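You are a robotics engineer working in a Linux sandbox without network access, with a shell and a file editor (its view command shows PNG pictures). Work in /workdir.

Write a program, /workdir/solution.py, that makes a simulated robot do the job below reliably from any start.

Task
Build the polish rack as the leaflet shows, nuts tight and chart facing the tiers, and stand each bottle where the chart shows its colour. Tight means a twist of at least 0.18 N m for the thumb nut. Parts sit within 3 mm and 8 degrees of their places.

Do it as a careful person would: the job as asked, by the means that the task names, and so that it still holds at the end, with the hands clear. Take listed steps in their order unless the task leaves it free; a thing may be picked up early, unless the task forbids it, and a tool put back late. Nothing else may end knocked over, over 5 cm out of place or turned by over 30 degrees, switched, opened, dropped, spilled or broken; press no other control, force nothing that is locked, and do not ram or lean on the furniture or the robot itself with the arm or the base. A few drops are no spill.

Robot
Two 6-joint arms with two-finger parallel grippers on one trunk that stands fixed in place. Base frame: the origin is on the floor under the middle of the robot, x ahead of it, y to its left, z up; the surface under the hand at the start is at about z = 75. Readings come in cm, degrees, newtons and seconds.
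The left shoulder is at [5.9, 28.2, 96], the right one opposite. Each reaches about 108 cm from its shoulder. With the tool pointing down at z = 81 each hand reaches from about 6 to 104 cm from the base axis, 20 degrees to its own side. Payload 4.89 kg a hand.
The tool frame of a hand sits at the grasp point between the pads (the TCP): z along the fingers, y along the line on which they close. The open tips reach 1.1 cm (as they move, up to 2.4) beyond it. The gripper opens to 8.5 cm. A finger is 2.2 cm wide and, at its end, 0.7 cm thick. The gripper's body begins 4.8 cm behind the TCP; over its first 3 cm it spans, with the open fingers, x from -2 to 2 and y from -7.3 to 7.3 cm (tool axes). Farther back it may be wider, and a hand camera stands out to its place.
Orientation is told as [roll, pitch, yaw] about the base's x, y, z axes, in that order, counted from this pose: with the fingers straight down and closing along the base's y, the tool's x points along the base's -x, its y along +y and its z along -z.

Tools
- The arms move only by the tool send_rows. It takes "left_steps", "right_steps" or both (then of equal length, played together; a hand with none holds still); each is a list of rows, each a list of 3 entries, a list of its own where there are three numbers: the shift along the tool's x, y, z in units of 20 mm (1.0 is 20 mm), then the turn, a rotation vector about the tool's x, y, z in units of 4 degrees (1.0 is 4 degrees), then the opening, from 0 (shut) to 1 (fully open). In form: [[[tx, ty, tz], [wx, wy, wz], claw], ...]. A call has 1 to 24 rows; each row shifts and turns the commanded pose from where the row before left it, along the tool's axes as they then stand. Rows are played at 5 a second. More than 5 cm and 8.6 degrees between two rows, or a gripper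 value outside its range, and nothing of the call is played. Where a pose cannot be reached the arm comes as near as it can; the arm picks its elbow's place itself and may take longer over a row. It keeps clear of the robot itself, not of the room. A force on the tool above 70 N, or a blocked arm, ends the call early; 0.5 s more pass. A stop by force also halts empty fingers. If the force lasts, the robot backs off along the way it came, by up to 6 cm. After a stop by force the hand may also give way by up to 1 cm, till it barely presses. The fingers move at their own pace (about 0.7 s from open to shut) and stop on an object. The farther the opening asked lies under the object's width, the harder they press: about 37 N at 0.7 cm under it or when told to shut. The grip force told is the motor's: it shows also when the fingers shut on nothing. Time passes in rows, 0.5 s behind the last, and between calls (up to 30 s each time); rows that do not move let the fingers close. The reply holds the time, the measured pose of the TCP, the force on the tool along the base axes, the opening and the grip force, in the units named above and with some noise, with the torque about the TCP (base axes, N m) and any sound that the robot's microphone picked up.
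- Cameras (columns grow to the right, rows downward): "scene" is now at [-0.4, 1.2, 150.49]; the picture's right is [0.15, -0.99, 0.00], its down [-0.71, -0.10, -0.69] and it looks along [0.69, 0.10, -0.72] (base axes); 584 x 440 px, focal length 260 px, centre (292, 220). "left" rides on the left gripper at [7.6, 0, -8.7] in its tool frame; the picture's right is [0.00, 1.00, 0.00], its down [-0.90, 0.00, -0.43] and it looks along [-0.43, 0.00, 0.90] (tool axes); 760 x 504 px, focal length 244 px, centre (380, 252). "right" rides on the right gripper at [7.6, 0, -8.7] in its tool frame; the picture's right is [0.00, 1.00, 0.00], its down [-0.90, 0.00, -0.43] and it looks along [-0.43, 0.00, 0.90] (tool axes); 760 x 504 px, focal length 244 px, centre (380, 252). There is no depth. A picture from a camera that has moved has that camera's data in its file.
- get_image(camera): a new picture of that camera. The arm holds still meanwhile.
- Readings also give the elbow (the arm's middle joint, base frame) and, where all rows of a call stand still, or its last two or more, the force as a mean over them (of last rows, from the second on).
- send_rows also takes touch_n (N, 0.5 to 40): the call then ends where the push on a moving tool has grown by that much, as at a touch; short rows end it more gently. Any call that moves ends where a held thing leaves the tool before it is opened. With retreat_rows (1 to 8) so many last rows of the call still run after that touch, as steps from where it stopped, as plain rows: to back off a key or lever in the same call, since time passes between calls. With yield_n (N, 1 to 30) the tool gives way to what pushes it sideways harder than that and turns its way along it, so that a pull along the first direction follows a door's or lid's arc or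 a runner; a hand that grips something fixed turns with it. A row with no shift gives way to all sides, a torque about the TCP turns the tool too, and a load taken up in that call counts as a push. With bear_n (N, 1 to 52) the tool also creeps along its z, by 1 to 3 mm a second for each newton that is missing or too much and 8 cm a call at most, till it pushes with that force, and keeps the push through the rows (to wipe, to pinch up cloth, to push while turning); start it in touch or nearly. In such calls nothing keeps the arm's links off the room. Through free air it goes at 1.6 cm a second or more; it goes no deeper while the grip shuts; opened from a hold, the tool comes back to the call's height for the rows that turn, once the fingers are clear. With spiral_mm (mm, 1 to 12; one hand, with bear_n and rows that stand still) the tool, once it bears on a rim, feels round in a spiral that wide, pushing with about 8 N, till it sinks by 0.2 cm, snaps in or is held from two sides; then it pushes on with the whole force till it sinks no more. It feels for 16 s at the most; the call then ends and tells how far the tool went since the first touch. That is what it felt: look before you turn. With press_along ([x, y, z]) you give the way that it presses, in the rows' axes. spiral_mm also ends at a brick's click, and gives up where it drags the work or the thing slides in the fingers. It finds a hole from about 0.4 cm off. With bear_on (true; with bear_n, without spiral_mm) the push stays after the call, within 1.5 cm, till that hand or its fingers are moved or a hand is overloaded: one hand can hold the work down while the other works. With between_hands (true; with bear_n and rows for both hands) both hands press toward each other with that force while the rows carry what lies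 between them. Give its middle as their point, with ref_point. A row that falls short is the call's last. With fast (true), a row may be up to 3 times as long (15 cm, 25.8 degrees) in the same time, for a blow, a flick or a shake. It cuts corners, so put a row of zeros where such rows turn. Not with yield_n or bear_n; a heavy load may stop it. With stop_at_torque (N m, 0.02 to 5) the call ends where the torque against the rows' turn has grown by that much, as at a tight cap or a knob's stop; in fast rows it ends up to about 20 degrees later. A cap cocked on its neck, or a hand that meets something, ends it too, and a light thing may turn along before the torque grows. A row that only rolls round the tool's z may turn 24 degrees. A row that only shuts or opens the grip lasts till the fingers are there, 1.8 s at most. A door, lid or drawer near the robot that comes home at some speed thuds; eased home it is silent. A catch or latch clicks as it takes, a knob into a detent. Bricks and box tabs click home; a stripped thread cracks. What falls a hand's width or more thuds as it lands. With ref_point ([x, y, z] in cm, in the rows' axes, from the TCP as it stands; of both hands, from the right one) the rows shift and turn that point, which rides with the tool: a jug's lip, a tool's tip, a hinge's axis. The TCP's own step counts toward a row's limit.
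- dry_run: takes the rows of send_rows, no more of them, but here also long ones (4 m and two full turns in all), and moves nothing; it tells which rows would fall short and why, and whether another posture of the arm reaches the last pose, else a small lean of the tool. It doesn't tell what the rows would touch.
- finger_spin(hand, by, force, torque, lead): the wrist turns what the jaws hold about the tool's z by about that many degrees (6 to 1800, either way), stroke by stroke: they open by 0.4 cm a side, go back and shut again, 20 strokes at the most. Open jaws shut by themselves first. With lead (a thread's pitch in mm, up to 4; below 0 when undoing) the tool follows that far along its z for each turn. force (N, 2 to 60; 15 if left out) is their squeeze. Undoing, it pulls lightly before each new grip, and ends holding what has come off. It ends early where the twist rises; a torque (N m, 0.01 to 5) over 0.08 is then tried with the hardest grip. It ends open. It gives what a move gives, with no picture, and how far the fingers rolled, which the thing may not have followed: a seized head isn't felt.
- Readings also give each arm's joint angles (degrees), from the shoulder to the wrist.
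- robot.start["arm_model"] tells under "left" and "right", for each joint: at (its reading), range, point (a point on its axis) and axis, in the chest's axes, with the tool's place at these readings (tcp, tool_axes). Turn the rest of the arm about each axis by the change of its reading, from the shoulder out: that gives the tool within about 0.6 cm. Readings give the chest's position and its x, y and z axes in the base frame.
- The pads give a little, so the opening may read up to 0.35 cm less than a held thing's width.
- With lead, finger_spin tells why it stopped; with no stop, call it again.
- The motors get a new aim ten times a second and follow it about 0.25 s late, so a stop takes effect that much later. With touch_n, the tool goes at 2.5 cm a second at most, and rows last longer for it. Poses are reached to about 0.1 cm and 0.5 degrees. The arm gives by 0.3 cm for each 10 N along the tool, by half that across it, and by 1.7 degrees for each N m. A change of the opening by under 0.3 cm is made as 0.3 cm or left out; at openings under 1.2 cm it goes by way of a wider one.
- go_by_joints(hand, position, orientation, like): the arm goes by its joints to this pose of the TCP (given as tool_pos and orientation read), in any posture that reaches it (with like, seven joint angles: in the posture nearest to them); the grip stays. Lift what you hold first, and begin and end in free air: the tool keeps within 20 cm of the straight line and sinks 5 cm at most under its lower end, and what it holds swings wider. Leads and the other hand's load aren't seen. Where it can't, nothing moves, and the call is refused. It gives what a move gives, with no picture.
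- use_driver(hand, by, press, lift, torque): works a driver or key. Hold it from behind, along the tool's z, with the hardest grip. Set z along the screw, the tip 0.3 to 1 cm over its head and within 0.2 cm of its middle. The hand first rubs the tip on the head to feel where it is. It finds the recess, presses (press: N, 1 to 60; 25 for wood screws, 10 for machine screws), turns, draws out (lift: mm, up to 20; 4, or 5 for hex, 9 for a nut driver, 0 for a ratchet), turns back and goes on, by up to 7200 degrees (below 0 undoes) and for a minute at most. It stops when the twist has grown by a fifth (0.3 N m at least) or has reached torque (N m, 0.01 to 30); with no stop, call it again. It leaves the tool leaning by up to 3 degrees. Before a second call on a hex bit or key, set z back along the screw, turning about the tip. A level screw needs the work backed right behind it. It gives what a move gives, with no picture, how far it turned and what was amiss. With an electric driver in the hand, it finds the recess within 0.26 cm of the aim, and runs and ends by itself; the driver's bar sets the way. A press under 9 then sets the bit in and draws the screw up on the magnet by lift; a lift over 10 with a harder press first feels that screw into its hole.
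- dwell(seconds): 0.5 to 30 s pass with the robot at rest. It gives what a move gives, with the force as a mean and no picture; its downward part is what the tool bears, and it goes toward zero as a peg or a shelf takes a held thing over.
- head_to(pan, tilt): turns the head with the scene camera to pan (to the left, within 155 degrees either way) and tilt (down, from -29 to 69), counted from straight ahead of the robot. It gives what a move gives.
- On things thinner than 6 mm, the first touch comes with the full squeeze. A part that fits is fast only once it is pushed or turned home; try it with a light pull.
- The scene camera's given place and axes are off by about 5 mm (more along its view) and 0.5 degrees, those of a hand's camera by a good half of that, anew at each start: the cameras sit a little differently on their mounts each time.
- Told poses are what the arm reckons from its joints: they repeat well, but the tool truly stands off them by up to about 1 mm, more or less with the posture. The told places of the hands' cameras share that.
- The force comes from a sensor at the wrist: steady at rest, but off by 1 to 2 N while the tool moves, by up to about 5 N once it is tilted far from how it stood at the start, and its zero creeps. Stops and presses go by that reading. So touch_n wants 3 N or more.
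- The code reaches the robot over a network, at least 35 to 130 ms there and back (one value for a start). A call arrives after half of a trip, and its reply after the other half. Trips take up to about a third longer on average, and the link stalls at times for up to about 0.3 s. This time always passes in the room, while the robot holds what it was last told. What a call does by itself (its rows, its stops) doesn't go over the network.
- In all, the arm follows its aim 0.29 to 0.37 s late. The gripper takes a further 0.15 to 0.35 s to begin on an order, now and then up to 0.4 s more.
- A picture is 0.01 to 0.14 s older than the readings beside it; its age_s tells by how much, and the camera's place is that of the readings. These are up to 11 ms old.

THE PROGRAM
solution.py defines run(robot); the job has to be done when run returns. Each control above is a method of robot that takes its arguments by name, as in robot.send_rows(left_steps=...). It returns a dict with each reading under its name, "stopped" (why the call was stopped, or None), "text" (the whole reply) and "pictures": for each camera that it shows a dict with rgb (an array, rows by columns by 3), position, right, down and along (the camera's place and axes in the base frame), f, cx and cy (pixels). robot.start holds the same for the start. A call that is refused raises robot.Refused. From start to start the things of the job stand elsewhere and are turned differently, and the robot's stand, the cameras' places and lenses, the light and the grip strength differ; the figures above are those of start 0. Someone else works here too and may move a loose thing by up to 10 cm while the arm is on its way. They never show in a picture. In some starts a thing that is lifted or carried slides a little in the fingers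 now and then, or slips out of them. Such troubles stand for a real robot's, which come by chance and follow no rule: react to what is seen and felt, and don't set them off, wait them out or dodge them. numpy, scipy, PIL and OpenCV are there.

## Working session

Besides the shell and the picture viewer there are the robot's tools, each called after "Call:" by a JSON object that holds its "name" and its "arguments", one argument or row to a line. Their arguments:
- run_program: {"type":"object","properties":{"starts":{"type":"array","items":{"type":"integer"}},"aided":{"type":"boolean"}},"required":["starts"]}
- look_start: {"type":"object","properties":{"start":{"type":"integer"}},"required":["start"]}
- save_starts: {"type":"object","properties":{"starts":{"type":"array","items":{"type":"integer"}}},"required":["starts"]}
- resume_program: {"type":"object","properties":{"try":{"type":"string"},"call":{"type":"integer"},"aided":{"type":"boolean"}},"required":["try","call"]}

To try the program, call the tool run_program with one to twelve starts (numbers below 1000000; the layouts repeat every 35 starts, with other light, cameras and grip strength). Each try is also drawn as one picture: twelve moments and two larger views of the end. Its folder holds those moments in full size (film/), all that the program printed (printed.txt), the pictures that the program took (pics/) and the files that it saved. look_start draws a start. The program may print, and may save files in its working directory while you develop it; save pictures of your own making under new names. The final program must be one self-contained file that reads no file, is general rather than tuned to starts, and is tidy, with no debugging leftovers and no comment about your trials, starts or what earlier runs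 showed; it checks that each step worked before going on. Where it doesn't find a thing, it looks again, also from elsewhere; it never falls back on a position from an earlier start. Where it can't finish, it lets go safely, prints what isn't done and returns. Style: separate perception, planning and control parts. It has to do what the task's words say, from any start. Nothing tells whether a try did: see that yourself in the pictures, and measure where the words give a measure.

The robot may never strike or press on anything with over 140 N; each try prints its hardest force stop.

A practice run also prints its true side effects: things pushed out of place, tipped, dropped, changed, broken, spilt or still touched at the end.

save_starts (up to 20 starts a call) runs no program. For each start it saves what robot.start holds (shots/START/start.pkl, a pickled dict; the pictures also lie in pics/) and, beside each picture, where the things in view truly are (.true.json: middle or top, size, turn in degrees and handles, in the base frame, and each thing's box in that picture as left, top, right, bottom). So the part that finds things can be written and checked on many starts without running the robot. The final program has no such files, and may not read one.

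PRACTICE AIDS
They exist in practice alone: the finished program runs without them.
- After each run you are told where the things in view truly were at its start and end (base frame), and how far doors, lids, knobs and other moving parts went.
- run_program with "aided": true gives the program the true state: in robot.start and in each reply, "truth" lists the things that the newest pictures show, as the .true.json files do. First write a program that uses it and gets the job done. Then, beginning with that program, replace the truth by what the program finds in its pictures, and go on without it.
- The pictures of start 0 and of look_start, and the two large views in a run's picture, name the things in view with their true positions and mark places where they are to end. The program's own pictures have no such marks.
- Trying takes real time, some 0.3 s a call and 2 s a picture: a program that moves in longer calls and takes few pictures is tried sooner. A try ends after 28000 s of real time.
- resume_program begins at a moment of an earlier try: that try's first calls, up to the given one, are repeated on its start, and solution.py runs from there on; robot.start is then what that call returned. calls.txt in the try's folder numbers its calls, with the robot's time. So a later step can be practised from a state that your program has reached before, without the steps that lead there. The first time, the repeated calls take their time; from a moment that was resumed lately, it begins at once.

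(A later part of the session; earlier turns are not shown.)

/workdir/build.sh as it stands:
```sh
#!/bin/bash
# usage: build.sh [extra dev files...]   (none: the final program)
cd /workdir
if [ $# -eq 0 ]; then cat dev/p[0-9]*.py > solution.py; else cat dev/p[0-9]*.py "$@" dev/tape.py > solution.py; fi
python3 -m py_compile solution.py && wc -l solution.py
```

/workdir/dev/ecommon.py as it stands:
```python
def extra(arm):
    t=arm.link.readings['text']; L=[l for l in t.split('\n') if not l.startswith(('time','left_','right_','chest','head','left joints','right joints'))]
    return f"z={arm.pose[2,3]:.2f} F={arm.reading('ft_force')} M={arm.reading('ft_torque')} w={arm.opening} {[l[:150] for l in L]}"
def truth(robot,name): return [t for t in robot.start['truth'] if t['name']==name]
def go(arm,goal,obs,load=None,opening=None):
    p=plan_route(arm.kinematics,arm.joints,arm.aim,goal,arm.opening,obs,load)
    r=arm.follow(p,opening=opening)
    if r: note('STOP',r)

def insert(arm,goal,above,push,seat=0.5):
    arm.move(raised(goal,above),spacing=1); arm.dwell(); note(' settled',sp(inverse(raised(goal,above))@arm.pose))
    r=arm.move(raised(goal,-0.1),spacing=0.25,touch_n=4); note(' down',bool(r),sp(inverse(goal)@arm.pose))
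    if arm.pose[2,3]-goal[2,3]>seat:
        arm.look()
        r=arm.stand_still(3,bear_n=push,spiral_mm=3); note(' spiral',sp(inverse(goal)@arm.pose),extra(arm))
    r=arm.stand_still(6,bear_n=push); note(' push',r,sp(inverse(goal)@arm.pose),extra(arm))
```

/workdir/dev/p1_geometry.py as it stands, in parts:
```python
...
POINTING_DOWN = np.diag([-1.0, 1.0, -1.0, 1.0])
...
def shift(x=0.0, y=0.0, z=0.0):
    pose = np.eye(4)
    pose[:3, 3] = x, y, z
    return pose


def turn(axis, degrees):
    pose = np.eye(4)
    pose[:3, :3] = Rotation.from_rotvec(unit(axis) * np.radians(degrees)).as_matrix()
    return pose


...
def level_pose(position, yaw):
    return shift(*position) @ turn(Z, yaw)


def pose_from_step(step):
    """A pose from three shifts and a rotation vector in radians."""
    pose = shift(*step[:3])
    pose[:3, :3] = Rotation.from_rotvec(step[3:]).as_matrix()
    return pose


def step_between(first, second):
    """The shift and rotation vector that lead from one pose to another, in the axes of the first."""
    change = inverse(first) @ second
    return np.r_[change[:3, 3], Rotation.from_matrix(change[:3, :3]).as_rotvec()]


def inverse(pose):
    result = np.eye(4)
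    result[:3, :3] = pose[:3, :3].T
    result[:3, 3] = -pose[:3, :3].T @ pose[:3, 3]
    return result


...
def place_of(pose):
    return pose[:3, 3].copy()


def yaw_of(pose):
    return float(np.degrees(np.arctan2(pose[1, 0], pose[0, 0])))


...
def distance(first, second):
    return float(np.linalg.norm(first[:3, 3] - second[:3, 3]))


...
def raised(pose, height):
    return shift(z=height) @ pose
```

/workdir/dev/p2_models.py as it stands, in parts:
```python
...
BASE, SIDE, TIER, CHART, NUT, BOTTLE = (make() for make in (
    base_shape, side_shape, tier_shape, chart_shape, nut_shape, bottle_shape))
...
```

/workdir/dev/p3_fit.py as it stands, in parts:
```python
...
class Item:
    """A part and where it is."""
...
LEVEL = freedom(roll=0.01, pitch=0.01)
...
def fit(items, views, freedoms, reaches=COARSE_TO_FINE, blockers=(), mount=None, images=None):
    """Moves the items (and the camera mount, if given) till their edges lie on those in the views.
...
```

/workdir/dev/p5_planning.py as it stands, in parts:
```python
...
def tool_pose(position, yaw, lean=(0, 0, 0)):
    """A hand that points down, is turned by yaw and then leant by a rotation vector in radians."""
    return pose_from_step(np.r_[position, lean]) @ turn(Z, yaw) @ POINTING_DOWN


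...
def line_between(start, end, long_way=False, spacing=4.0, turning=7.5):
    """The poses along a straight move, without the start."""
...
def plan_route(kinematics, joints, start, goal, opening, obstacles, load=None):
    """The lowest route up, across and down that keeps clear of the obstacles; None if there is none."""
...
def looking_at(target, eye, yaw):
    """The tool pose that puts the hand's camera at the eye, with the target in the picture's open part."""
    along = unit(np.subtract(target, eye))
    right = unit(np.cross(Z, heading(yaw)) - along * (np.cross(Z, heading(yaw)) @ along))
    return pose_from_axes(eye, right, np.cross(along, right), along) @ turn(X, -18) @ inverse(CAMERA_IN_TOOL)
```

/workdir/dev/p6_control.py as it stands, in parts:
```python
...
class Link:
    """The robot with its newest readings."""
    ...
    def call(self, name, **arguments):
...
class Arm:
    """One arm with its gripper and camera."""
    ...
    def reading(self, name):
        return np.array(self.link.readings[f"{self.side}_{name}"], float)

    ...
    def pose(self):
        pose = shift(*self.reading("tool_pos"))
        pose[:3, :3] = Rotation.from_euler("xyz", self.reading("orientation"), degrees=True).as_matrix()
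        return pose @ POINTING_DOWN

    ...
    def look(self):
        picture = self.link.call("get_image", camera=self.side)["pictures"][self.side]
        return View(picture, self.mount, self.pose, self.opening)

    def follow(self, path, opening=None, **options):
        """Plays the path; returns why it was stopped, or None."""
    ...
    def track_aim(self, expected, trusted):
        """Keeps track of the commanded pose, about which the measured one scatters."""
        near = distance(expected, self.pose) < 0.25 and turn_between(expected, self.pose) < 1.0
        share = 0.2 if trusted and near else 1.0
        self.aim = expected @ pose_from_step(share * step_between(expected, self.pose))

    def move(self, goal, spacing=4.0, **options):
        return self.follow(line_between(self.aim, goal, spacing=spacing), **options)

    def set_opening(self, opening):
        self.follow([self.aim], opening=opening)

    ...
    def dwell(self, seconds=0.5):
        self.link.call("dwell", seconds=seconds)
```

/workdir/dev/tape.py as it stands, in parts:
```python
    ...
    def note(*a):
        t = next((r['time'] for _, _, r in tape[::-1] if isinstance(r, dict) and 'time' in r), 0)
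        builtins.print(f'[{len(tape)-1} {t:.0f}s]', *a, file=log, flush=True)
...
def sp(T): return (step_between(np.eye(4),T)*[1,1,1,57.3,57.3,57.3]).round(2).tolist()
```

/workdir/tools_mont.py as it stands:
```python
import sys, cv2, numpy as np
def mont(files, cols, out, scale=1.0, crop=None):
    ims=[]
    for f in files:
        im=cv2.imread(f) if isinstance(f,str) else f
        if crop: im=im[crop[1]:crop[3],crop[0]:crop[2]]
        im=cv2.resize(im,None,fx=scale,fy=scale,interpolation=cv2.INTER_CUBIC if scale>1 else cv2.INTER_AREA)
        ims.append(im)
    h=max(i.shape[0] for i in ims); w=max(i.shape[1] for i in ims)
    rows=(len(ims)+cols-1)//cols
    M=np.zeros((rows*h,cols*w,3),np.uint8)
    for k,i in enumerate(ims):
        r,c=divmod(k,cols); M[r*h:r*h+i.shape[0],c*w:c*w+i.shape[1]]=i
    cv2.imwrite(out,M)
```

```bash
cd /workdir && cat > dev/e7.py <<'EOF'
def rows_call(arm,seq,**opt):
    rows=[];prev=arm.aim
    for p,o in seq:
        s=step_between(prev,p); prev=p
        rows.append([(s[:3]/2).tolist(),(np.degrees(s[3:])/4).tolist(),o/8.5])
    r=arm.link.call('send_rows',**{f'{arm.side}_steps':rows},**opt)['stopped']
    arm.track_aim(prev,not r); arm.asked_opening=o
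    return r
def run(robot):
    link=Link(robot); L=Arm(link,'left'); R=Arm(link,'right')
    R.mount.error=pose_from_step(np.array([-0.09,-0.09,-0.18,0,-.0019,.0012]))
    base=Item(BASE,level_pose((62.83,10.47,76.6),-1))
    ch=Item(CHART,base.pose@shift(6.9,0,13.05))
    top=ch.pose@shift(0,-8.3,2.1)@turn(Z,90)
    nut=Item(NUT,top@shift(z=-1.03))
    def see():
        v=R.look(); fit([nut],[v],[LEVEL],blockers=[ch]); note('nut',sp(inverse(top)@nut.pose)[:3],round(nut.support,2),'hand',sp(inverse(top)@R.pose@POINTING_DOWN))
    y=yaw_of(top)
    mid=tool_pose(place_of(top)+[0,0,2.0],y)
    R.follow(line_between(R.aim,mid@turn(Z,40)),opening=3.4)
    for n in range(30):
        t=link.readings['time']
        rows_call(R,[(R.aim,3.4)]+[(mid@turn(Z,a),3.4) for a in (20,0,-20,-40)]+[(mid@turn(Z,-40),2.3)]); a=extra(R)
        r=rows_call(R,[(mid@turn(Z,a)@shift(z=0.002*(a+40)/10),2.3) for a in range(-30,41,10)],stop_at_torque=0.1); mid=mid@shift(z=0.018)
        note(n,round(link.readings['time']-t,1),a,'|',extra(R),sp(inverse(top)@R.pose@POINTING_DOWN)[-1],R.reading('grip_force'))
        if r: break
        if n%6==5: see()
    see(); R.dwell(); note(extra(R))
    R.set_opening(3.4)
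    R.follow(line_between(R.aim,mid@turn(Z,-30)))
    R.set_opening(0); note(extra(R))
    for k in range(10):
        R.follow([R.aim@turn(Z,1.5),R.aim@turn(Z,3),R.aim@turn(Z,3),R.aim@turn(Z,3),R.aim@turn(Z,3)]); note(extra(R),sp(inverse(top)@R.pose@POINTING_DOWN)[-1])
        if abs(R.reading('ft_torque')[2])>0.3: break
    R.set_opening(3.6); see()
    R.move(raised(R.aim,8)); see()
EOF
./build.sh dev/ecommon.py dev/e7.py
```

```text
925 solution.py
```

Call:
{"name": "resume_program", "arguments": {
  "try": "009_start0",
  "call": 240,
  "aided": true
}}

```text
start 0: the program ran to its end; ended at 460 s after 34 calls; force stops 0; side effects: none; picture: runs/011_start0/film.png
truly, at the start (base frame, cm): slotted rack base middle [62.8, 10.5, 75.8], turned -91.0 degrees; stepped side middle [67.0, 53.1, 84.4], turned -94.0 degrees; stepped side middle [66.7, 48.6, 84.4], turned -94.0 degrees; bottle tier middle [66.3, 42.7, 76.9], turned -5.0 degrees; bottle tier middle [65.8, 35.4, 76.9], turned -4.0 degrees; bottle tier middle [65.3, 28.1, 76.9], turned -3.0 degrees; gel polish bottle middle [57.9, -24.7, 79.5], turned -156.0 degrees; gel polish bottle middle [56.4, -7.5, 79.5], turned -132.0 degrees; gel polish bottle middle [71.6, -11.2, 79.5], turned -141.0 degrees; gel polish bottle middle [57.2, -18.5, 79.5], turned -172.0 degrees; gel polish bottle middle [69.5, -4.9, 79.5], turned -23.0 degrees; gel polish bottle middle [61.5, -12.7, 79.5], turned -98.0 degrees; gel polish bottle middle [52.4, -12.9, 79.5], turned 59.0 degrees; gel polish bottle middle [68.1, -18.9, 79.5], turned -74.0 degrees; gel polish bottle middle [61.5, -6.5, 79.5], turned -110.0 degrees; colour chart middle [61.5, -30.7, 81.1], turned 180.0 degrees
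truly, at the end (base frame, cm): slotted rack base middle [62.9, 10.5, 75.8], turned -91.0 degrees; stepped side middle [63.0, 18.8, 83.6], turned -91.0 degrees; stepped side middle [62.7, 2.2, 83.6], turned -91.0 degrees; bottle tier middle [66.1, 10.4, 85.6], turned -91.0 degrees; bottle tier middle [61.5, 10.5, 82.4], turned -91.0 degrees; bottle tier middle [56.9, 10.6, 79.2], turned -91.0 degrees; gel polish bottle middle [57.9, -24.7, 79.5], turned -156.0 degrees; gel polish bottle middle [56.4, -7.5, 79.5], turned -132.0 degrees; gel polish bottle middle [71.6, -11.2, 79.5], turned -141.0 degrees; gel polish bottle middle [57.2, -18.5, 79.5], turned -172.0 degrees; gel polish bottle middle [69.5, -4.9, 79.5], turned -23.0 degrees; gel polish bottle middle [61.5, -12.7, 79.5], turned -98.0 degrees; gel polish bottle middle [52.4, -12.9, 79.5], turned 59.0 degrees; gel polish bottle middle [68.1, -18.9, 79.5], turned -74.0 degrees; gel polish bottle middle [61.5, -6.5, 79.5], turned -110.0 degrees; colour chart middle [69.7, 10.4, 94.8], turned -91.0 degrees
```

```bash
cd /workdir; cat runs/011*/log.txt
```

```text
[3 399s] 0 5.3 z=93.79 F=[ 0.4 -0.2  0. ] M=[ 0.03  0.05 -0.02] w=2.6 [] | z=93.77 F=[ 0.8 -0.8  0.5] M=[0.09 0.08 0.  ] w=2.6 [] -40.0 17.3
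[5 405s] 1 6.1 z=93.70 F=[ 0.5 -0.4 -0.8] M=[ 0.04  0.08 -0.04] w=2.67 [] | z=93.67 F=[ 0.6 -0.4 -0.2] M=[0.04 0.09 0.01] w=2.67 [] -40.1 17.3
[7 411s] 2 6.1 z=93.68 F=[ 0.6 -0.7  0.1] M=[ 0.09  0.07 -0.03] w=2.67 [] | z=93.68 F=[ 0.2 -0.3 -0.1] M=[ 0.05  0.02 -0.02] w=2.67 [] -39.8 16.8
[9 418s] 3 6.2 z=93.85 F=[ 0.5 -0.6  2.1] M=[0.05 0.09 0.  ] w=2.6 [] | z=93.83 F=[ 0.6 -0.4  2.5] M=[0.04 0.1  0.  ] w=2.6 [] -40.3 18.2
[11 424s] 4 6.4 z=93.69 F=[ 0.  -0.6  0.2] M=[ 0.07 -0.02 -0.03] w=2.67 [] | z=93.67 F=[ 0.6 -0.6 -0.2] M=[0.06 0.08 0.02] w=2.67 [] -39.9 17.6
[13 430s] 5 5.9 z=93.67 F=[ 0.1 -0.1  0.6] M=[ 0.09 -0.09 -0.03] w=2.67 [] | z=93.65 F=[ 0.1 -0.5 -0.2] M=[0.06 0.02 0.01] w=2.67 [] -39.9 17.8
[14 430s] nut [0.09, -0.15, -1.46] 0.84 hand [-0.02, 0.0, 1.9, -0.06, 0.13, -39.9]
[16 435s] 6 5.4 z=93.65 F=[ 0.4 -0.4  0.1] M=[ 0.05  0.06 -0.03] w=2.6 [] | z=93.63 F=[ 0.3  0.1 -0.1] M=[ 0.01  0.   -0.11] w=2.6 ['stopped in row 8 (right hand): the torque grew by the amount asked; the commanded pose is now the measured one'] -27.2 17.5
[17 435s] nut [0.06, -0.1, -1.44] 0.85 hand [-0.01, -0.01, 1.88, 0.02, 0.1, -27.2]
[18 436s] z=93.63 F=[0.1 0.1 0.1] M=[ 0.   -0.03 -0.06] w=2.6 []
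[21 442s] z=93.63 F=[ 0.1 -0.9 -0.2] M=[ 0.11 -0.03  0.  ] w=2.65 []
[22 444s] z=93.63 F=[-0.3 -0.7  0.2] M=[ 0.07 -0.07  0.05] w=2.65 [] 27.5
[23 445s] z=93.63 F=[ 0.4 -0.5  0.3] M=[0.06 0.04 0.08] w=2.65 [] 24.4
[24 447s] z=93.63 F=[ 0.2 -0.6  0.7] M=[0.06 0.   0.09] w=2.65 [] 21.7
[25 449s] z=93.63 F=[ 0.2 -0.2 -0.1] M=[0.   0.02 0.19] w=2.65 [] 18.9
[26 451s] z=93.63 F=[ 0.  -0.6  0.3] M=[0.04 0.01 0.16] w=2.65 [] 15.6
[27 452s] z=93.63 F=[ 0.6 -0.3  0. ] M=[0.05 0.09 0.23] w=2.65 [] 12.9
[28 454s] z=93.63 F=[ 0.4 -0.7  0.2] M=[0.07 0.06 0.26] w=2.65 [] 10.1
[29 456s] z=93.63 F=[ 0.3 -0.5  0.1] M=[0.07 0.04 0.29] w=2.65 [] 7.1
[30 458s] z=93.63 F=[ 0.2 -0.6  0.4] M=[0.08 0.04 0.33] w=2.65 [] 4.0
[32 459s] nut [-0.23, -0.04, -1.06] 0.78 hand [-0.02, 0.0, 1.88, -0.0, 0.1, 3.4]
[34 460s] nut [-0.11, -0.02, -1.18] 0.89 hand [-0.02, -0.04, 9.9, 0.0, 0.0, 3.4]
```

```bash
cd /workdir
cat > dev/e8.py <<'EOF'
def run(robot):
    link=Link(robot); L=Arm(link,'left'); R=Arm(link,'right')
    def at(arm,target,eye,yaw):
        g=looking_at(target,eye,yaw)
        p=plan_route(arm.kinematics,arm.joints,arm.aim,g,8.5,[])
        if p is None: note('no route',arm.side,eye,yaw); return
        r=arm.follow(p); arm.look()
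        if r or distance(g,arm.pose)>0.3: note('off',r,sp(inverse(g)@arm.pose))
    at(L,(62,40,75),(52,50,116),0); at(R,(62,-30,75),(52,-40,116),0)
    at(L,(62,20,75),(58,24,116),0); at(R,(62,-10,75),(58,-14,116),0)
    t=truth(robot,'slotted rack base')[0]; c=np.array([*t['centre'][:2],75])
    at(R,c+(0,-30,0),c+(0,-14,35),-90); at(R,c+(0,-24,0),c+(0,-42,36),90)
    at(L,c+(0,30,0),c+(0,14,35),90); at(L,c+(0,2,0),c+(0,12,35),-90); at(L,c+(0,34,0),c+(0,56,37),-90)
    at(R,c+(0,2,0),c+(0,-10,35),90)
EOF
./build.sh dev/ecommon.py dev/e8.py
```

```text
903 solution.py
```

Call:
{"name": "run_program", "arguments": {
  "starts": [1,3,10,11,14,17,22,29,31,32],
  "aided": true
}}

```text
start 1: the program ran to its end; ended at 33 s after 22 calls; force stops 0; side effects: none; picture: runs/012_start1/film.png
truly, at the start (base frame, cm): slotted rack base middle [58.9, 5.9, 75.8], turned -2.0 degrees; stepped side middle [62.4, 46.9, 84.4], turned -87.0 degrees; stepped side middle [62.6, 42.5, 84.4], turned -87.0 degrees; bottle tier middle [62.9, 36.6, 76.9], turned 2.0 degrees; bottle tier middle [63.2, 29.3, 76.9], turned 3.0 degrees; bottle tier middle [72.7, 18.7, 76.8], turned -177.0 degrees; gel polish bottle middle [60.3, -22.5, 79.5], turned -18.0 degrees; gel polish bottle middle [56.7, -16.5, 79.5], turned -44.0 degrees; gel polish bottle middle [75.3, -29.9, 78.1], turned -42.0 degrees; gel polish bottle middle [54.9, -23.9, 79.5], turned -74.0 degrees; gel polish bottle middle [62.1, -10.9, 79.5], turned -91.0 degrees; gel polish bottle middle [43.9, -23.6, 76.3], turned 68.0 degrees; gel polish bottle middle [67.8, -4.1, 77.2], turned 176.0 degrees; gel polish bottle middle [68.1, -23.9, 79.5], turned -74.0 degrees; gel polish bottle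 middle [66.7, -17.6, 79.5], turned 60.0 degrees; colour chart middle [61.5, -35.7, 81.1], turned 180.0 degrees
truly, at the end (base frame, cm): slotted rack base middle [58.9, 5.9, 75.8], turned -2.0 degrees; stepped side middle [62.4, 46.9, 84.4], turned -87.0 degrees; stepped side middle [62.6, 42.5, 84.4], turned -87.0 degrees; bottle tier middle [62.9, 36.6, 76.9], turned 2.0 degrees; bottle tier middle [63.2, 29.3, 76.9], turned 3.0 degrees; bottle tier middle [72.7, 18.7, 76.8], turned -177.0 degrees; gel polish bottle middle [60.3, -22.5, 79.5], turned -18.0 degrees; gel polish bottle middle [56.7, -16.5, 79.5], turned -44.0 degrees; gel polish bottle middle [75.3, -29.9, 78.1], turned -42.0 degrees; gel polish bottle middle [54.9, -23.9, 79.5], turned -74.0 degrees; gel polish bottle middle [62.1, -10.9, 79.5], turned -91.0 degrees; gel polish bottle middle [43.9, -23.6, 76.3], turned 68.0 degrees; gel polish bottle middle [67.8, -4.1, 77.2], turned 176.0 degrees; gel polish bottle middle [68.1, -23.9, 79.5], turned -74.0 degrees; gel polish bottle middle [66.7, -17.6, 79.5], turned 60.0 degrees; colour chart middle [61.5, -35.7, 81.1], turned 180.0 degrees

start 3: the program ran to its end; ended at 36 s after 22 calls; force stops 0; side effects: none; picture: runs/012_start3/film.png
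truly, at the start (base frame, cm): slotted rack base middle [53.7, 1.0, 75.8], turned 1.0 degrees; stepped side middle [54.6, 42.0, 84.4], turned -88.0 degrees; stepped side middle [54.7, 37.5, 84.4], turned -88.0 degrees; bottle tier middle [57.7, 32.6, 76.9], turned -173.0 degrees; bottle tier middle [55.1, 24.3, 76.9], turned 2.0 degrees; bottle tier middle [65.4, 15.4, 76.9], turned 168.0 degrees; gel polish bottle middle [65.9, -33.9, 79.5], turned -150.0 degrees; gel polish bottle middle [50.1, -9.1, 77.2], turned -12.0 degrees; gel polish bottle middle [60.9, -22.4, 79.5], turned -19.0 degrees; gel polish bottle middle [49.9, -28.9, 79.5], turned -74.0 degrees; gel polish bottle middle [64.2, -14.0, 79.5], turned 167.0 degrees; gel polish bottle middle [55.9, -23.9, 79.5], turned 91.0 degrees; gel polish bottle middle [40.1, -24.4, 76.3], turned 96.0 degrees; gel polish bottle middle [64.7, -27.8, 79.5], turned -115.0 degrees; gel polish bottle middle [58.0, -14.8, 79.5], turned -19.0 degrees; colour chart middle [56.5, -40.7, 81.1], turned -180.0 degrees
truly, at the end (base frame, cm): slotted rack base middle [53.7, 1.0, 75.8], turned 1.0 degrees; stepped side middle [54.6, 42.0, 84.4], turned -88.0 degrees; stepped side middle [54.7, 37.5, 84.4], turned -88.0 degrees; bottle tier middle [57.7, 32.6, 76.9], turned -173.0 degrees; bottle tier middle [55.1, 24.3, 76.9], turned 2.0 degrees; bottle tier middle [65.4, 15.4, 76.9], turned 168.0 degrees; gel polish bottle middle [65.9, -33.9, 79.5], turned -150.0 degrees; gel polish bottle middle [50.1, -9.1, 77.2], turned -12.0 degrees; gel polish bottle middle [60.9, -22.4, 79.5], turned -19.0 degrees; gel polish bottle middle [49.9, -28.9, 79.5], turned -74.0 degrees; gel polish bottle middle [64.2, -14.0, 79.5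], turned 167.0 degrees; gel polish bottle middle [55.9, -23.9, 79.5], turned 91.0 degrees; gel polish bottle middle [40.1, -24.4, 76.3], turned 96.0 degrees; gel polish bottle middle [64.7, -27.8, 79.5], turned -115.0 degrees; gel polish bottle middle [58.0, -14.8, 79.5], turned -19.0 degrees; colour chart middle [56.5, -40.7, 81.1], turned -180.0 degrees

start 10: the program ran to its end; ended at 32 s after 22 calls; force stops 0; side effects: none; picture: runs/012_start10/film.png
truly, at the start (base frame, cm): slotted rack base middle [61.3, 10.6, 75.8], turned -90.0 degrees; stepped side middle [65.7, 51.7, 84.4], turned -91.0 degrees; stepped side middle [65.6, 47.2, 84.4], turned -91.0 degrees; bottle tier middle [65.5, 41.3, 76.9], turned -2.0 degrees; bottle tier middle [65.3, 34.0, 76.9], turned -1.0 degrees; bottle tier middle [65.2, 26.7, 76.9], turned 0.0 degrees; gel polish bottle middle [65.0, -19.4, 79.5], turned 109.0 degrees; gel polish bottle middle [59.9, -6.5, 79.5], turned -98.0 degrees; gel polish bottle middle [73.1, -12.7, 79.5], turned -86.0 degrees; gel polish bottle middle [59.9, -17.2, 79.5], turned -165.0 degrees; gel polish bottle middle [73.1, -6.5, 79.5], turned -110.0 degrees; gel polish bottle middle [66.5, -12.7, 79.5], turned -98.0 degrees; gel polish bottle middle [80.0, -26.1, 78.4], turned 115.0 degrees; gel polish bottle middle [73.1, -18.9, 79.5], turned -74.0 degrees; gel polish bottle middle [66.5, -6.5, 79.5], turned -110.0 degrees; colour chart middle [66.5, -30.7, 81.1], turned 180.0 degrees
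truly, at the end (base frame, cm): slotted rack base middle [61.3, 10.6, 75.8], turned -90.0 degrees; stepped side middle [65.7, 51.7, 84.4], turned -91.0 degrees; stepped side middle [65.6, 47.2, 84.4], turned -91.0 degrees; bottle tier middle [65.5, 41.3, 76.9], turned -2.0 degrees; bottle tier middle [65.3, 34.0, 76.9], turned -1.0 degrees; bottle tier middle [65.2, 26.7, 76.9], turned 0.0 degrees; gel polish bottle middle [65.0, -19.4, 79.5], turned 109.0 degrees; gel polish bottle middle [59.9, -6.5, 79.5], turned -98.0 degrees; gel polish bottle middle [73.1, -12.7, 79.5], turned -86.0 degrees; gel polish bottle middle [59.9, -17.2, 79.5], turned -165.0 degrees; gel polish bottle middle [73.1, -6.5, 79.5], turned -110.0 degrees; gel polish bottle middle [66.5, -12.7, 79.5], turned -98.0 degrees; gel polish bottle middle [80.0, -26.1, 78.4], turned 115.0 degrees; gel polish bottle middle [73.1, -18.9, 79.5], turned -74.0 degrees; gel polish bottle middle [66.5, -6.5, 79.5], turned -110.0 degrees; colour chart middle [66.5, -30.7, 81.1], turned 180.0 degrees

start 11: the program ran to its end; ended at 34 s after 22 calls; force stops 0; side effects: none; picture: runs/012_start11/film.png
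truly, at the start (base frame, cm): slotted rack base middle [62.7, 0.4, 75.8], turned -85.0 degrees; stepped side middle [63.7, 42.7, 84.4], turned -93.0 degrees; stepped side middle [63.5, 38.2, 84.4], turned -93.0 degrees; bottle tier middle [63.2, 32.4, 76.9], turned -4.0 degrees; bottle tier middle [62.9, 25.1, 76.9], turned -3.0 degrees; bottle tier middle [62.6, 17.8, 76.9], turned -2.0 degrees; gel polish bottle middle [61.5, -28.9, 79.5], turned -110.0 degrees; gel polish bottle middle [45.3, -35.9, 76.4], turned 90.0 degrees; gel polish bottle middle [69.7, -23.1, 79.5], turned -140.0 degrees; gel polish bottle middle [56.1, -29.1, 79.5], turned -77.0 degrees; gel polish bottle middle [68.1, -16.5, 79.5], turned -110.0 degrees; gel polish bottle middle [44.4, -20.5, 76.4], turned 71.0 degrees; gel polish bottle middle [44.4, -25.1, 76.4], turned 99.0 degrees; gel polish bottle middle [70.3, -30.6, 79.5], turned 21.0 degrees; gel polish bottle middle [57.9, -17.8, 79.5], turned 35.0 degrees; colour chart middle [61.5, -40.7, 81.1], turned 180.0 degrees
truly, at the end (base frame, cm): slotted rack base middle [62.7, 0.4, 75.8], turned -85.0 degrees; stepped side middle [63.7, 42.7, 84.4], turned -93.0 degrees; stepped side middle [63.5, 38.2, 84.4], turned -93.0 degrees; bottle tier middle [63.2, 32.4, 76.9], turned -4.0 degrees; bottle tier middle [62.9, 25.1, 76.9], turned -3.0 degrees; bottle tier middle [62.6, 17.8, 76.9], turned -2.0 degrees; gel polish bottle middle [61.5, -28.9, 79.5], turned -110.0 degrees; gel polish bottle middle [45.3, -35.9, 76.4], turned 90.0 degrees; gel polish bottle middle [69.7, -23.1, 79.5], turned -140.0 degrees; gel polish bottle middle [56.1, -29.1, 79.5], turned -77.0 degrees; gel polish bottle middle [68.1, -16.5, 79.5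], turned -110.0 degrees; gel polish bottle middle [44.4, -20.5, 76.4], turned 71.0 degrees; gel polish bottle middle [44.4, -25.1, 76.4], turned 99.0 degrees; gel polish bottle middle [70.3, -30.6, 79.5], turned 21.0 degrees; gel polish bottle middle [57.9, -17.8, 79.5], turned 35.0 degrees; colour chart middle [61.5, -40.7, 81.1], turned 180.0 degrees

start 14: the program ran to its end; ended at 34 s after 22 calls; force stops 0; side effects: none; picture: runs/012_start14/film.png
truly, at the start (base frame, cm): slotted rack base middle [63.3, 9.6, 75.8], turned -87.0 degrees; stepped side middle [57.1, 51.3, 84.4], turned -87.0 degrees; stepped side middle [57.3, 46.8, 84.4], turned -87.0 degrees; bottle tier middle [57.7, 40.9, 76.9], turned 2.0 degrees; bottle tier middle [58.1, 33.6, 76.9], turned 3.0 degrees; bottle tier middle [58.6, 26.3, 76.9], turned 4.0 degrees; gel polish bottle middle [52.2, -25.9, 79.5], turned -100.0 degrees; gel polish bottle middle [52.6, -5.9, 79.5], turned 133.0 degrees; gel polish bottle middle [75.0, -24.0, 78.4], turned -82.0 degrees; gel polish bottle middle [62.2, -26.1, 79.5], turned 122.0 degrees; gel polish bottle middle [68.1, -9.7, 79.5], turned 49.0 degrees; gel polish bottle middle [61.5, -12.7, 79.5], turned -98.0 degrees; gel polish bottle middle [54.9, -12.7, 79.5], turned -86.0 degrees; gel polish bottle middle [71.0, -18.9, 79.5], turned -62.0 degrees; gel polish bottle middle [60.7, -7.2, 79.5], turned 158.0 degrees; colour chart middle [61.5, -30.7, 81.1], turned 180.0 degrees
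truly, at the end (base frame, cm): slotted rack base middle [63.3, 9.6, 75.8], turned -87.0 degrees; stepped side middle [57.1, 51.3, 84.4], turned -87.0 degrees; stepped side middle [57.3, 46.8, 84.4], turned -87.0 degrees; bottle tier middle [57.7, 40.9, 76.9], turned 2.0 degrees; bottle tier middle [58.1, 33.6, 76.9], turned 3.0 degrees; bottle tier middle [58.6, 26.3, 76.9], turned 4.0 degrees; gel polish bottle middle [52.2, -25.9, 79.5], turned -100.0 degrees; gel polish bottle middle [52.6, -5.9, 79.5], turned 133.0 degrees; gel polish bottle middle [75.0, -24.0, 78.4], turned -82.0 degrees; gel polish bottle middle [62.2, -26.1, 79.5], turned 122.0 degrees; gel polish bottle middle [68.1, -9.7, 79.5], turned 49.0 degrees; gel polish bottle middle [61.5, -12.7, 79.5], turned -98.0 degrees; gel polish bottle middle [54.9, -12.7, 79.5], turned -86.0 degrees; gel polish bottle middle [71.0, -18.9, 79.5], turned -62.0 degrees; gel polish bottle middle [60.7, -7.2, 79.5], turned 158.0 degrees; colour chart middle [61.5, -30.7, 81.1], turned 180.0 degrees

start 17: the program ran to its end; ended at 36 s after 22 calls; force stops 0; side effects: none; picture: runs/012_start17/film.png
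truly, at the start (base frame, cm): slotted rack base middle [59.9, -4.2, 75.8], turned -179.0 degrees; stepped side middle [56.2, 36.4, 84.4], turned -88.0 degrees; stepped side middle [56.3, 31.9, 84.4], turned -88.0 degrees; bottle tier middle [60.3, 26.4, 76.9], turned 177.0 degrees; bottle tier middle [56.9, 18.7, 76.9], turned 2.0 degrees; bottle tier middle [57.2, 11.4, 76.9], turned 3.0 degrees; gel polish bottle middle [61.5, -33.9, 79.5], turned -110.0 degrees; gel polish bottle middle [55.4, -15.0, 77.1], turned 133.0 degrees; gel polish bottle middle [68.1, -27.7, 79.5], turned -86.0 degrees; gel polish bottle middle [51.6, -36.4, 79.5], turned 162.0 degrees; gel polish bottle middle [70.6, -20.6, 79.5], turned -45.0 degrees; gel polish bottle middle [61.5, -27.7, 79.5], turned -98.0 degrees; gel polish bottle middle [54.9, -27.7, 79.5], turned -86.0 degrees; gel polish bottle middle [71.1, -39.0, 79.5], turned -106.0 degrees; gel polish bottle middle [60.3, -22.7, 79.5], turned -48.0 degrees; colour chart middle [61.5, -45.7, 81.1], turned 180.0 degrees
truly, at the end (base frame, cm): slotted rack base middle [59.9, -4.2, 75.8], turned -179.0 degrees; stepped side middle [56.2, 36.4, 84.4], turned -88.0 degrees; stepped side middle [56.3, 31.9, 84.4], turned -88.0 degrees; bottle tier middle [60.3, 26.4, 76.9], turned 177.0 degrees; bottle tier middle [56.9, 18.7, 76.9], turned 2.0 degrees; bottle tier middle [57.2, 11.4, 76.9], turned 3.0 degrees; gel polish bottle middle [61.5, -33.9, 79.5], turned -110.0 degrees; gel polish bottle middle [55.4, -15.0, 77.1], turned 133.0 degrees; gel polish bottle middle [68.1, -27.7, 79.5], turned -86.0 degrees; gel polish bottle middle [51.6, -36.4, 79.5], turned 162.0 degrees; gel polish bottle middle [70.6, -20.6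, 79.5], turned -45.0 degrees; gel polish bottle middle [61.5, -27.7, 79.5], turned -98.0 degrees; gel polish bottle middle [54.9, -27.7, 79.5], turned -86.0 degrees; gel polish bottle middle [71.1, -39.0, 79.5], turned -106.0 degrees; gel polish bottle middle [60.3, -22.7, 79.5], turned -48.0 degrees; colour chart middle [61.5, -45.7, 81.1], turned 180.0 degrees

start 22: the program ran to its end; ended at 34 s after 22 calls; force stops 0; side effects: none; picture: runs/012_start22/film.png
truly, at the start (base frame, cm): slotted rack base middle [66.1, 5.9, 75.8], turned 7.0 degrees; stepped side middle [70.7, 47.1, 84.4], turned -97.0 degrees; stepped side middle [70.1, 42.6, 84.4], turned -97.0 degrees; bottle tier middle [69.4, 36.8, 76.9], turned -8.0 degrees; bottle tier middle [68.5, 29.5, 76.9], turned -7.0 degrees; bottle tier middle [67.6, 22.3, 76.9], turned -6.0 degrees; gel polish bottle middle [57.2, -29.8, 79.5], turned 168.0 degrees; gel polish bottle middle [50.0, -11.0, 76.3], turned -95.0 degrees; gel polish bottle middle [72.7, -15.6, 79.5], turned -82.0 degrees; gel polish bottle middle [69.1, -21.5, 79.5], turned -130.0 degrees; gel polish bottle middle [72.3, -9.4, 79.5], turned -106.0 degrees; gel polish bottle middle [66.1, -16.1, 79.5], turned -94.0 degrees; gel polish bottle middle [49.4, -20.6, 76.4], turned 90.0 degrees; gel polish bottle middle [76.4, -20.9, 79.5], turned -8.0 degrees; gel polish bottle middle [65.7, -9.9, 79.5], turned -106.0 degrees; colour chart middle [67.4, -34.0, 81.1], turned -176.0 degrees
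truly, at the end (base frame, cm): slotted rack base middle [66.1, 5.9, 75.8], turned 7.0 degrees; stepped side middle [70.7, 47.1, 84.4], turned -97.0 degrees; stepped side middle [70.1, 42.6, 84.4], turned -97.0 degrees; bottle tier middle [69.4, 36.8, 76.9], turned -8.0 degrees; bottle tier middle [68.5, 29.5, 76.9], turned -7.0 degrees; bottle tier middle [67.6, 22.3, 76.9], turned -6.0 degrees; gel polish bottle middle [57.2, -29.8, 79.5], turned 168.0 degrees; gel polish bottle middle [50.0, -11.0, 76.3], turned -95.0 degrees; gel polish bottle middle [72.7, -15.6, 79.5], turned -82.0 degrees; gel polish bottle middle [69.1, -21.5, 79.5], turned -130.0 degrees; gel polish bottle middle [72.3, -9.4, 79.5], turned -106.0 degrees; gel polish bottle middle [66.1, -16.1, 79.5], turned -94.0 degrees; gel polish bottle middle [49.4, -20.6, 76.4], turned 90.0 degrees; gel polish bottle middle [76.4, -20.9, 79.5], turned -8.0 degrees; gel polish bottle middle [65.7, -9.9, 79.5], turned -106.0 degrees; colour chart middle [67.4, -34.0, 81.1], turned -176.0 degrees

start 29: the program ran to its end; ended at 35 s after 22 calls; force stops 0; side effects: none; picture: runs/012_start29/film.png
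truly, at the start (base frame, cm): slotted rack base middle [50.8, 5.5, 75.8], turned -176.0 degrees; stepped side middle [51.1, 47.9, 84.4], turned -91.0 degrees; stepped side middle [51.0, 43.4, 84.4], turned -91.0 degrees; bottle tier middle [50.9, 37.5, 76.9], turned -2.0 degrees; bottle tier middle [50.8, 30.2, 76.9], turned -1.0 degrees; bottle tier middle [50.6, 22.9, 76.9], turned 0.0 degrees; gel polish bottle middle [51.5, -23.9, 79.5], turned -110.0 degrees; gel polish bottle middle [35.3, -16.2, 76.3], turned -106.0 degrees; gel polish bottle middle [64.9, -17.9, 78.4], turned -1.0 degrees; gel polish bottle middle [41.8, -22.0, 79.5], turned -56.0 degrees; gel polish bottle middle [64.9, -24.1, 78.3], turned 82.0 degrees; gel polish bottle middle [51.5, -17.7, 79.5], turned -98.0 degrees; gel polish bottle middle [46.1, -12.3, 79.5], turned 96.0 degrees; gel polish bottle middle [42.9, -30.1, 79.5], turned 127.0 degrees; gel polish bottle middle [51.5, -11.5, 79.5], turned -110.0 degrees; colour chart middle [51.5, -35.7, 81.1], turned 180.0 degrees
truly, at the end (base frame, cm): slotted rack base middle [50.8, 5.5, 75.8], turned -176.0 degrees; stepped side middle [51.1, 47.9, 84.4], turned -91.0 degrees; stepped side middle [51.0, 43.4, 84.4], turned -91.0 degrees; bottle tier middle [50.9, 37.5, 76.9], turned -2.0 degrees; bottle tier middle [50.8, 30.2, 76.9], turned -1.0 degrees; bottle tier middle [50.6, 22.9, 76.9], turned 0.0 degrees; gel polish bottle middle [51.5, -23.9, 79.5], turned -110.0 degrees; gel polish bottle middle [35.3, -16.2, 76.3], turned -106.0 degrees; gel polish bottle middle [64.9, -17.9, 78.4], turned -1.0 degrees; gel polish bottle middle [41.8, -22.0, 79.5], turned -56.0 degrees; gel polish bottle middle [64.9, -24.1, 78.3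], turned 82.0 degrees; gel polish bottle middle [51.5, -17.7, 79.5], turned -98.0 degrees; gel polish bottle middle [46.1, -12.3, 79.5], turned 96.0 degrees; gel polish bottle middle [42.9, -30.1, 79.5], turned 127.0 degrees; gel polish bottle middle [51.5, -11.5, 79.5], turned -110.0 degrees; colour chart middle [51.5, -35.7, 81.1], turned 180.0 degrees

start 31: the program ran to its end; ended at 35 s after 22 calls; force stops 0; side effects: none; picture: runs/012_start31/film.png
truly, at the start (base frame, cm): slotted rack base middle [61.3, 1.0, 75.8], turned -88.0 degrees; stepped side middle [60.6, 43.2, 84.4], turned -97.0 degrees; stepped side middle [60.1, 38.8, 84.4], turned -97.0 degrees; bottle tier middle [59.4, 32.9, 76.9], turned -8.0 degrees; bottle tier middle [58.6, 25.6, 76.9], turned -7.0 degrees; bottle tier middle [57.7, 18.4, 76.9], turned -6.0 degrees; gel polish bottle middle [67.4, -26.8, 79.5], turned -34.0 degrees; gel polish bottle middle [54.6, -14.2, 79.5], turned 35.0 degrees; gel polish bottle middle [70.1, -20.1, 79.5], turned 133.0 degrees; gel polish bottle middle [53.4, -29.5, 79.5], turned -105.0 degrees; gel polish bottle middle [75.3, -28.8, 78.5], turned 88.0 degrees; gel polish bottle middle [61.5, -22.7, 79.5], turned -98.0 degrees; gel polish bottle middle [45.1, -17.9, 76.3], turned -75.0 degrees; gel polish bottle middle [67.0, -35.9, 79.5], turned 83.0 degrees; gel polish bottle middle [62.1, -14.5, 79.5], turned 40.0 degrees; colour chart middle [61.5, -40.7, 81.1], turned 180.0 degrees
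truly, at the end (base frame, cm): slotted rack base middle [61.3, 1.0, 75.8], turned -88.0 degrees; stepped side middle [60.6, 43.2, 84.4], turned -97.0 degrees; stepped side middle [60.1, 38.8, 84.4], turned -97.0 degrees; bottle tier middle [59.4, 32.9, 76.9], turned -8.0 degrees; bottle tier middle [58.6, 25.6, 76.9], turned -7.0 degrees; bottle tier middle [57.7, 18.4, 76.9], turned -6.0 degrees; gel polish bottle middle [67.4, -26.8, 79.5], turned -34.0 degrees; gel polish bottle middle [54.6, -14.2, 79.5], turned 35.0 degrees; gel polish bottle middle [70.1, -20.1, 79.5], turned 133.0 degrees; gel polish bottle middle [53.4, -29.5, 79.5], turned -105.0 degrees; gel polish bottle middle [75.3, -28.8, 78.5], turned 88.0 degrees; gel polish bottle middle [61.5, -22.7, 79.5], turned -98.0 degrees; gel polish bottle middle [45.1, -17.9, 76.3], turned -75.0 degrees; gel polish bottle middle [67.0, -35.9, 79.5], turned 83.0 degrees; gel polish bottle middle [62.1, -14.5, 79.5], turned 40.0 degrees; colour chart middle [61.5, -40.7, 81.1], turned 180.0 degrees

start 32: the program ran to its end; ended at 37 s after 22 calls; force stops 0; side effects: none; picture: runs/012_start32/film.png
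truly, at the start (base frame, cm): slotted rack base middle [69.5, 0.0, 75.8], turned -90.0 degrees; stepped side middle [63.5, 41.6, 84.4], turned -84.0 degrees; stepped side middle [63.9, 37.2, 84.4], turned -84.0 degrees; bottle tier middle [64.5, 31.3, 76.9], turned 5.0 degrees; bottle tier middle [65.3, 24.0, 76.9], turned 6.0 degrees; bottle tier middle [66.0, 16.8, 76.9], turned 7.0 degrees; gel polish bottle middle [68.6, -29.3, 79.5], turned 23.0 degrees; gel polish bottle middle [59.9, -16.5, 79.5], turned -98.0 degrees; gel polish bottle middle [75.2, -23.9, 79.5], turned -61.0 degrees; gel polish bottle middle [57.0, -32.1, 79.5], turned 142.0 degrees; gel polish bottle middle [80.3, -15.7, 77.9], turned -72.0 degrees; gel polish bottle middle [66.5, -22.7, 79.5], turned -98.0 degrees; gel polish bottle middle [56.4, -21.7, 79.5], turned 85.0 degrees; gel polish bottle middle [75.5, -35.2, 79.5], turned -9.0 degrees; gel polish bottle middle [49.3, -27.3, 76.3], turned -90.0 degrees; colour chart middle [66.5, -40.7, 81.1], turned 180.0 degrees
truly, at the end (base frame, cm): slotted rack base middle [69.5, 0.0, 75.8], turned -90.0 degrees; stepped side middle [63.5, 41.6, 84.4], turned -84.0 degrees; stepped side middle [63.9, 37.2, 84.4], turned -84.0 degrees; bottle tier middle [64.5, 31.3, 76.9], turned 5.0 degrees; bottle tier middle [65.3, 24.0, 76.9], turned 6.0 degrees; bottle tier middle [66.0, 16.8, 76.9], turned 7.0 degrees; gel polish bottle middle [68.6, -29.3, 79.5], turned 23.0 degrees; gel polish bottle middle [59.9, -16.5, 79.5], turned -98.0 degrees; gel polish bottle middle [75.2, -23.9, 79.5], turned -61.0 degrees; gel polish bottle middle [57.0, -32.1, 79.5], turned 142.0 degrees; gel polish bottle middle [80.3, -15.7, 77.9], turned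 -72.0 degrees; gel polish bottle middle [66.5, -22.7, 79.5], turned -98.0 degrees; gel polish bottle middle [56.4, -21.7, 79.5], turned 85.0 degrees; gel polish bottle middle [75.5, -35.2, 79.5], turned -9.0 degrees; gel polish bottle middle [49.3, -27.3, 76.3], turned -90.0 degrees; colour chart middle [66.5, -40.7, 81.1], turned 180.0 degrees
```

```bash
cd /workdir; ls -d runs/*; cat runs/01[2-9]*/log.txt runs/02*/log.txt; ls -l --time-style=full-iso runs/*/film.png | awk '{print $7,$9}' | tail -10
```

```text
runs/003_start0
runs/004_start1
runs/005_start0
runs/006_start0
runs/007_start0
runs/008_start0
runs/009_start0
runs/010_start0
runs/011_start0
runs/012_start1
runs/012_start10
runs/012_start11
runs/012_start14
runs/012_start17
runs/012_start22
runs/012_start29
runs/012_start3
runs/012_start31
runs/012_start32
00:00:00.000000000 runs/012_start1/film.png
00:00:00.000000000 runs/012_start10/film.png
00:00:00.000000000 runs/012_start11/film.png
00:00:00.000000000 runs/012_start14/film.png
00:00:00.000000000 runs/012_start17/film.png
00:00:00.000000000 runs/012_start22/film.png
00:00:00.000000000 runs/012_start29/film.png
00:00:00.000000000 runs/012_start3/film.png
00:00:00.000000000 runs/012_start31/film.png
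00:00:00.000000000 runs/012_start32/film.pngcat: 'runs/02*/log.txt': No such file or directory
```

```bash
cd /workdir && ls runs/012_start1/pics | head -30; python3 -c "
import glob
from tools_mont import mont
fs=sorted(glob.glob('runs/012_start1/pics/*.png'))
mont(fs[3:],3,'tmp/a.png',0.8); print(fs)
"
```

```text
000_left.json
000_left.png
000_right.json
000_right.png
000_scene.json
000_scene.png
002_left.json
002_left.png
004_right.json
004_right.png
007_left.json
007_left.png
009_right.json
009_right.png
012_right.json
012_right.png
016_right.json
016_right.png
018_left.json
018_left.png
022_left.json
022_left.png
024_left.json
024_left.png
027_right.json
027_right.png
['runs/012_start1/pics/000_left.png', 'runs/012_start1/pics/000_right.png', 'runs/012_start1/pics/000_scene.png', 'runs/012_start1/pics/002_left.png', 'runs/012_start1/pics/004_right.png', 'runs/012_start1/pics/007_left.png', 'runs/012_start1/pics/009_right.png', 'runs/012_start1/pics/012_right.png', 'runs/012_start1/pics/016_right.png', 'runs/012_start1/pics/018_left.png', 'runs/012_start1/pics/022_left.png', 'runs/012_start1/pics/024_left.png', 'runs/012_start1/pics/027_right.png']
```

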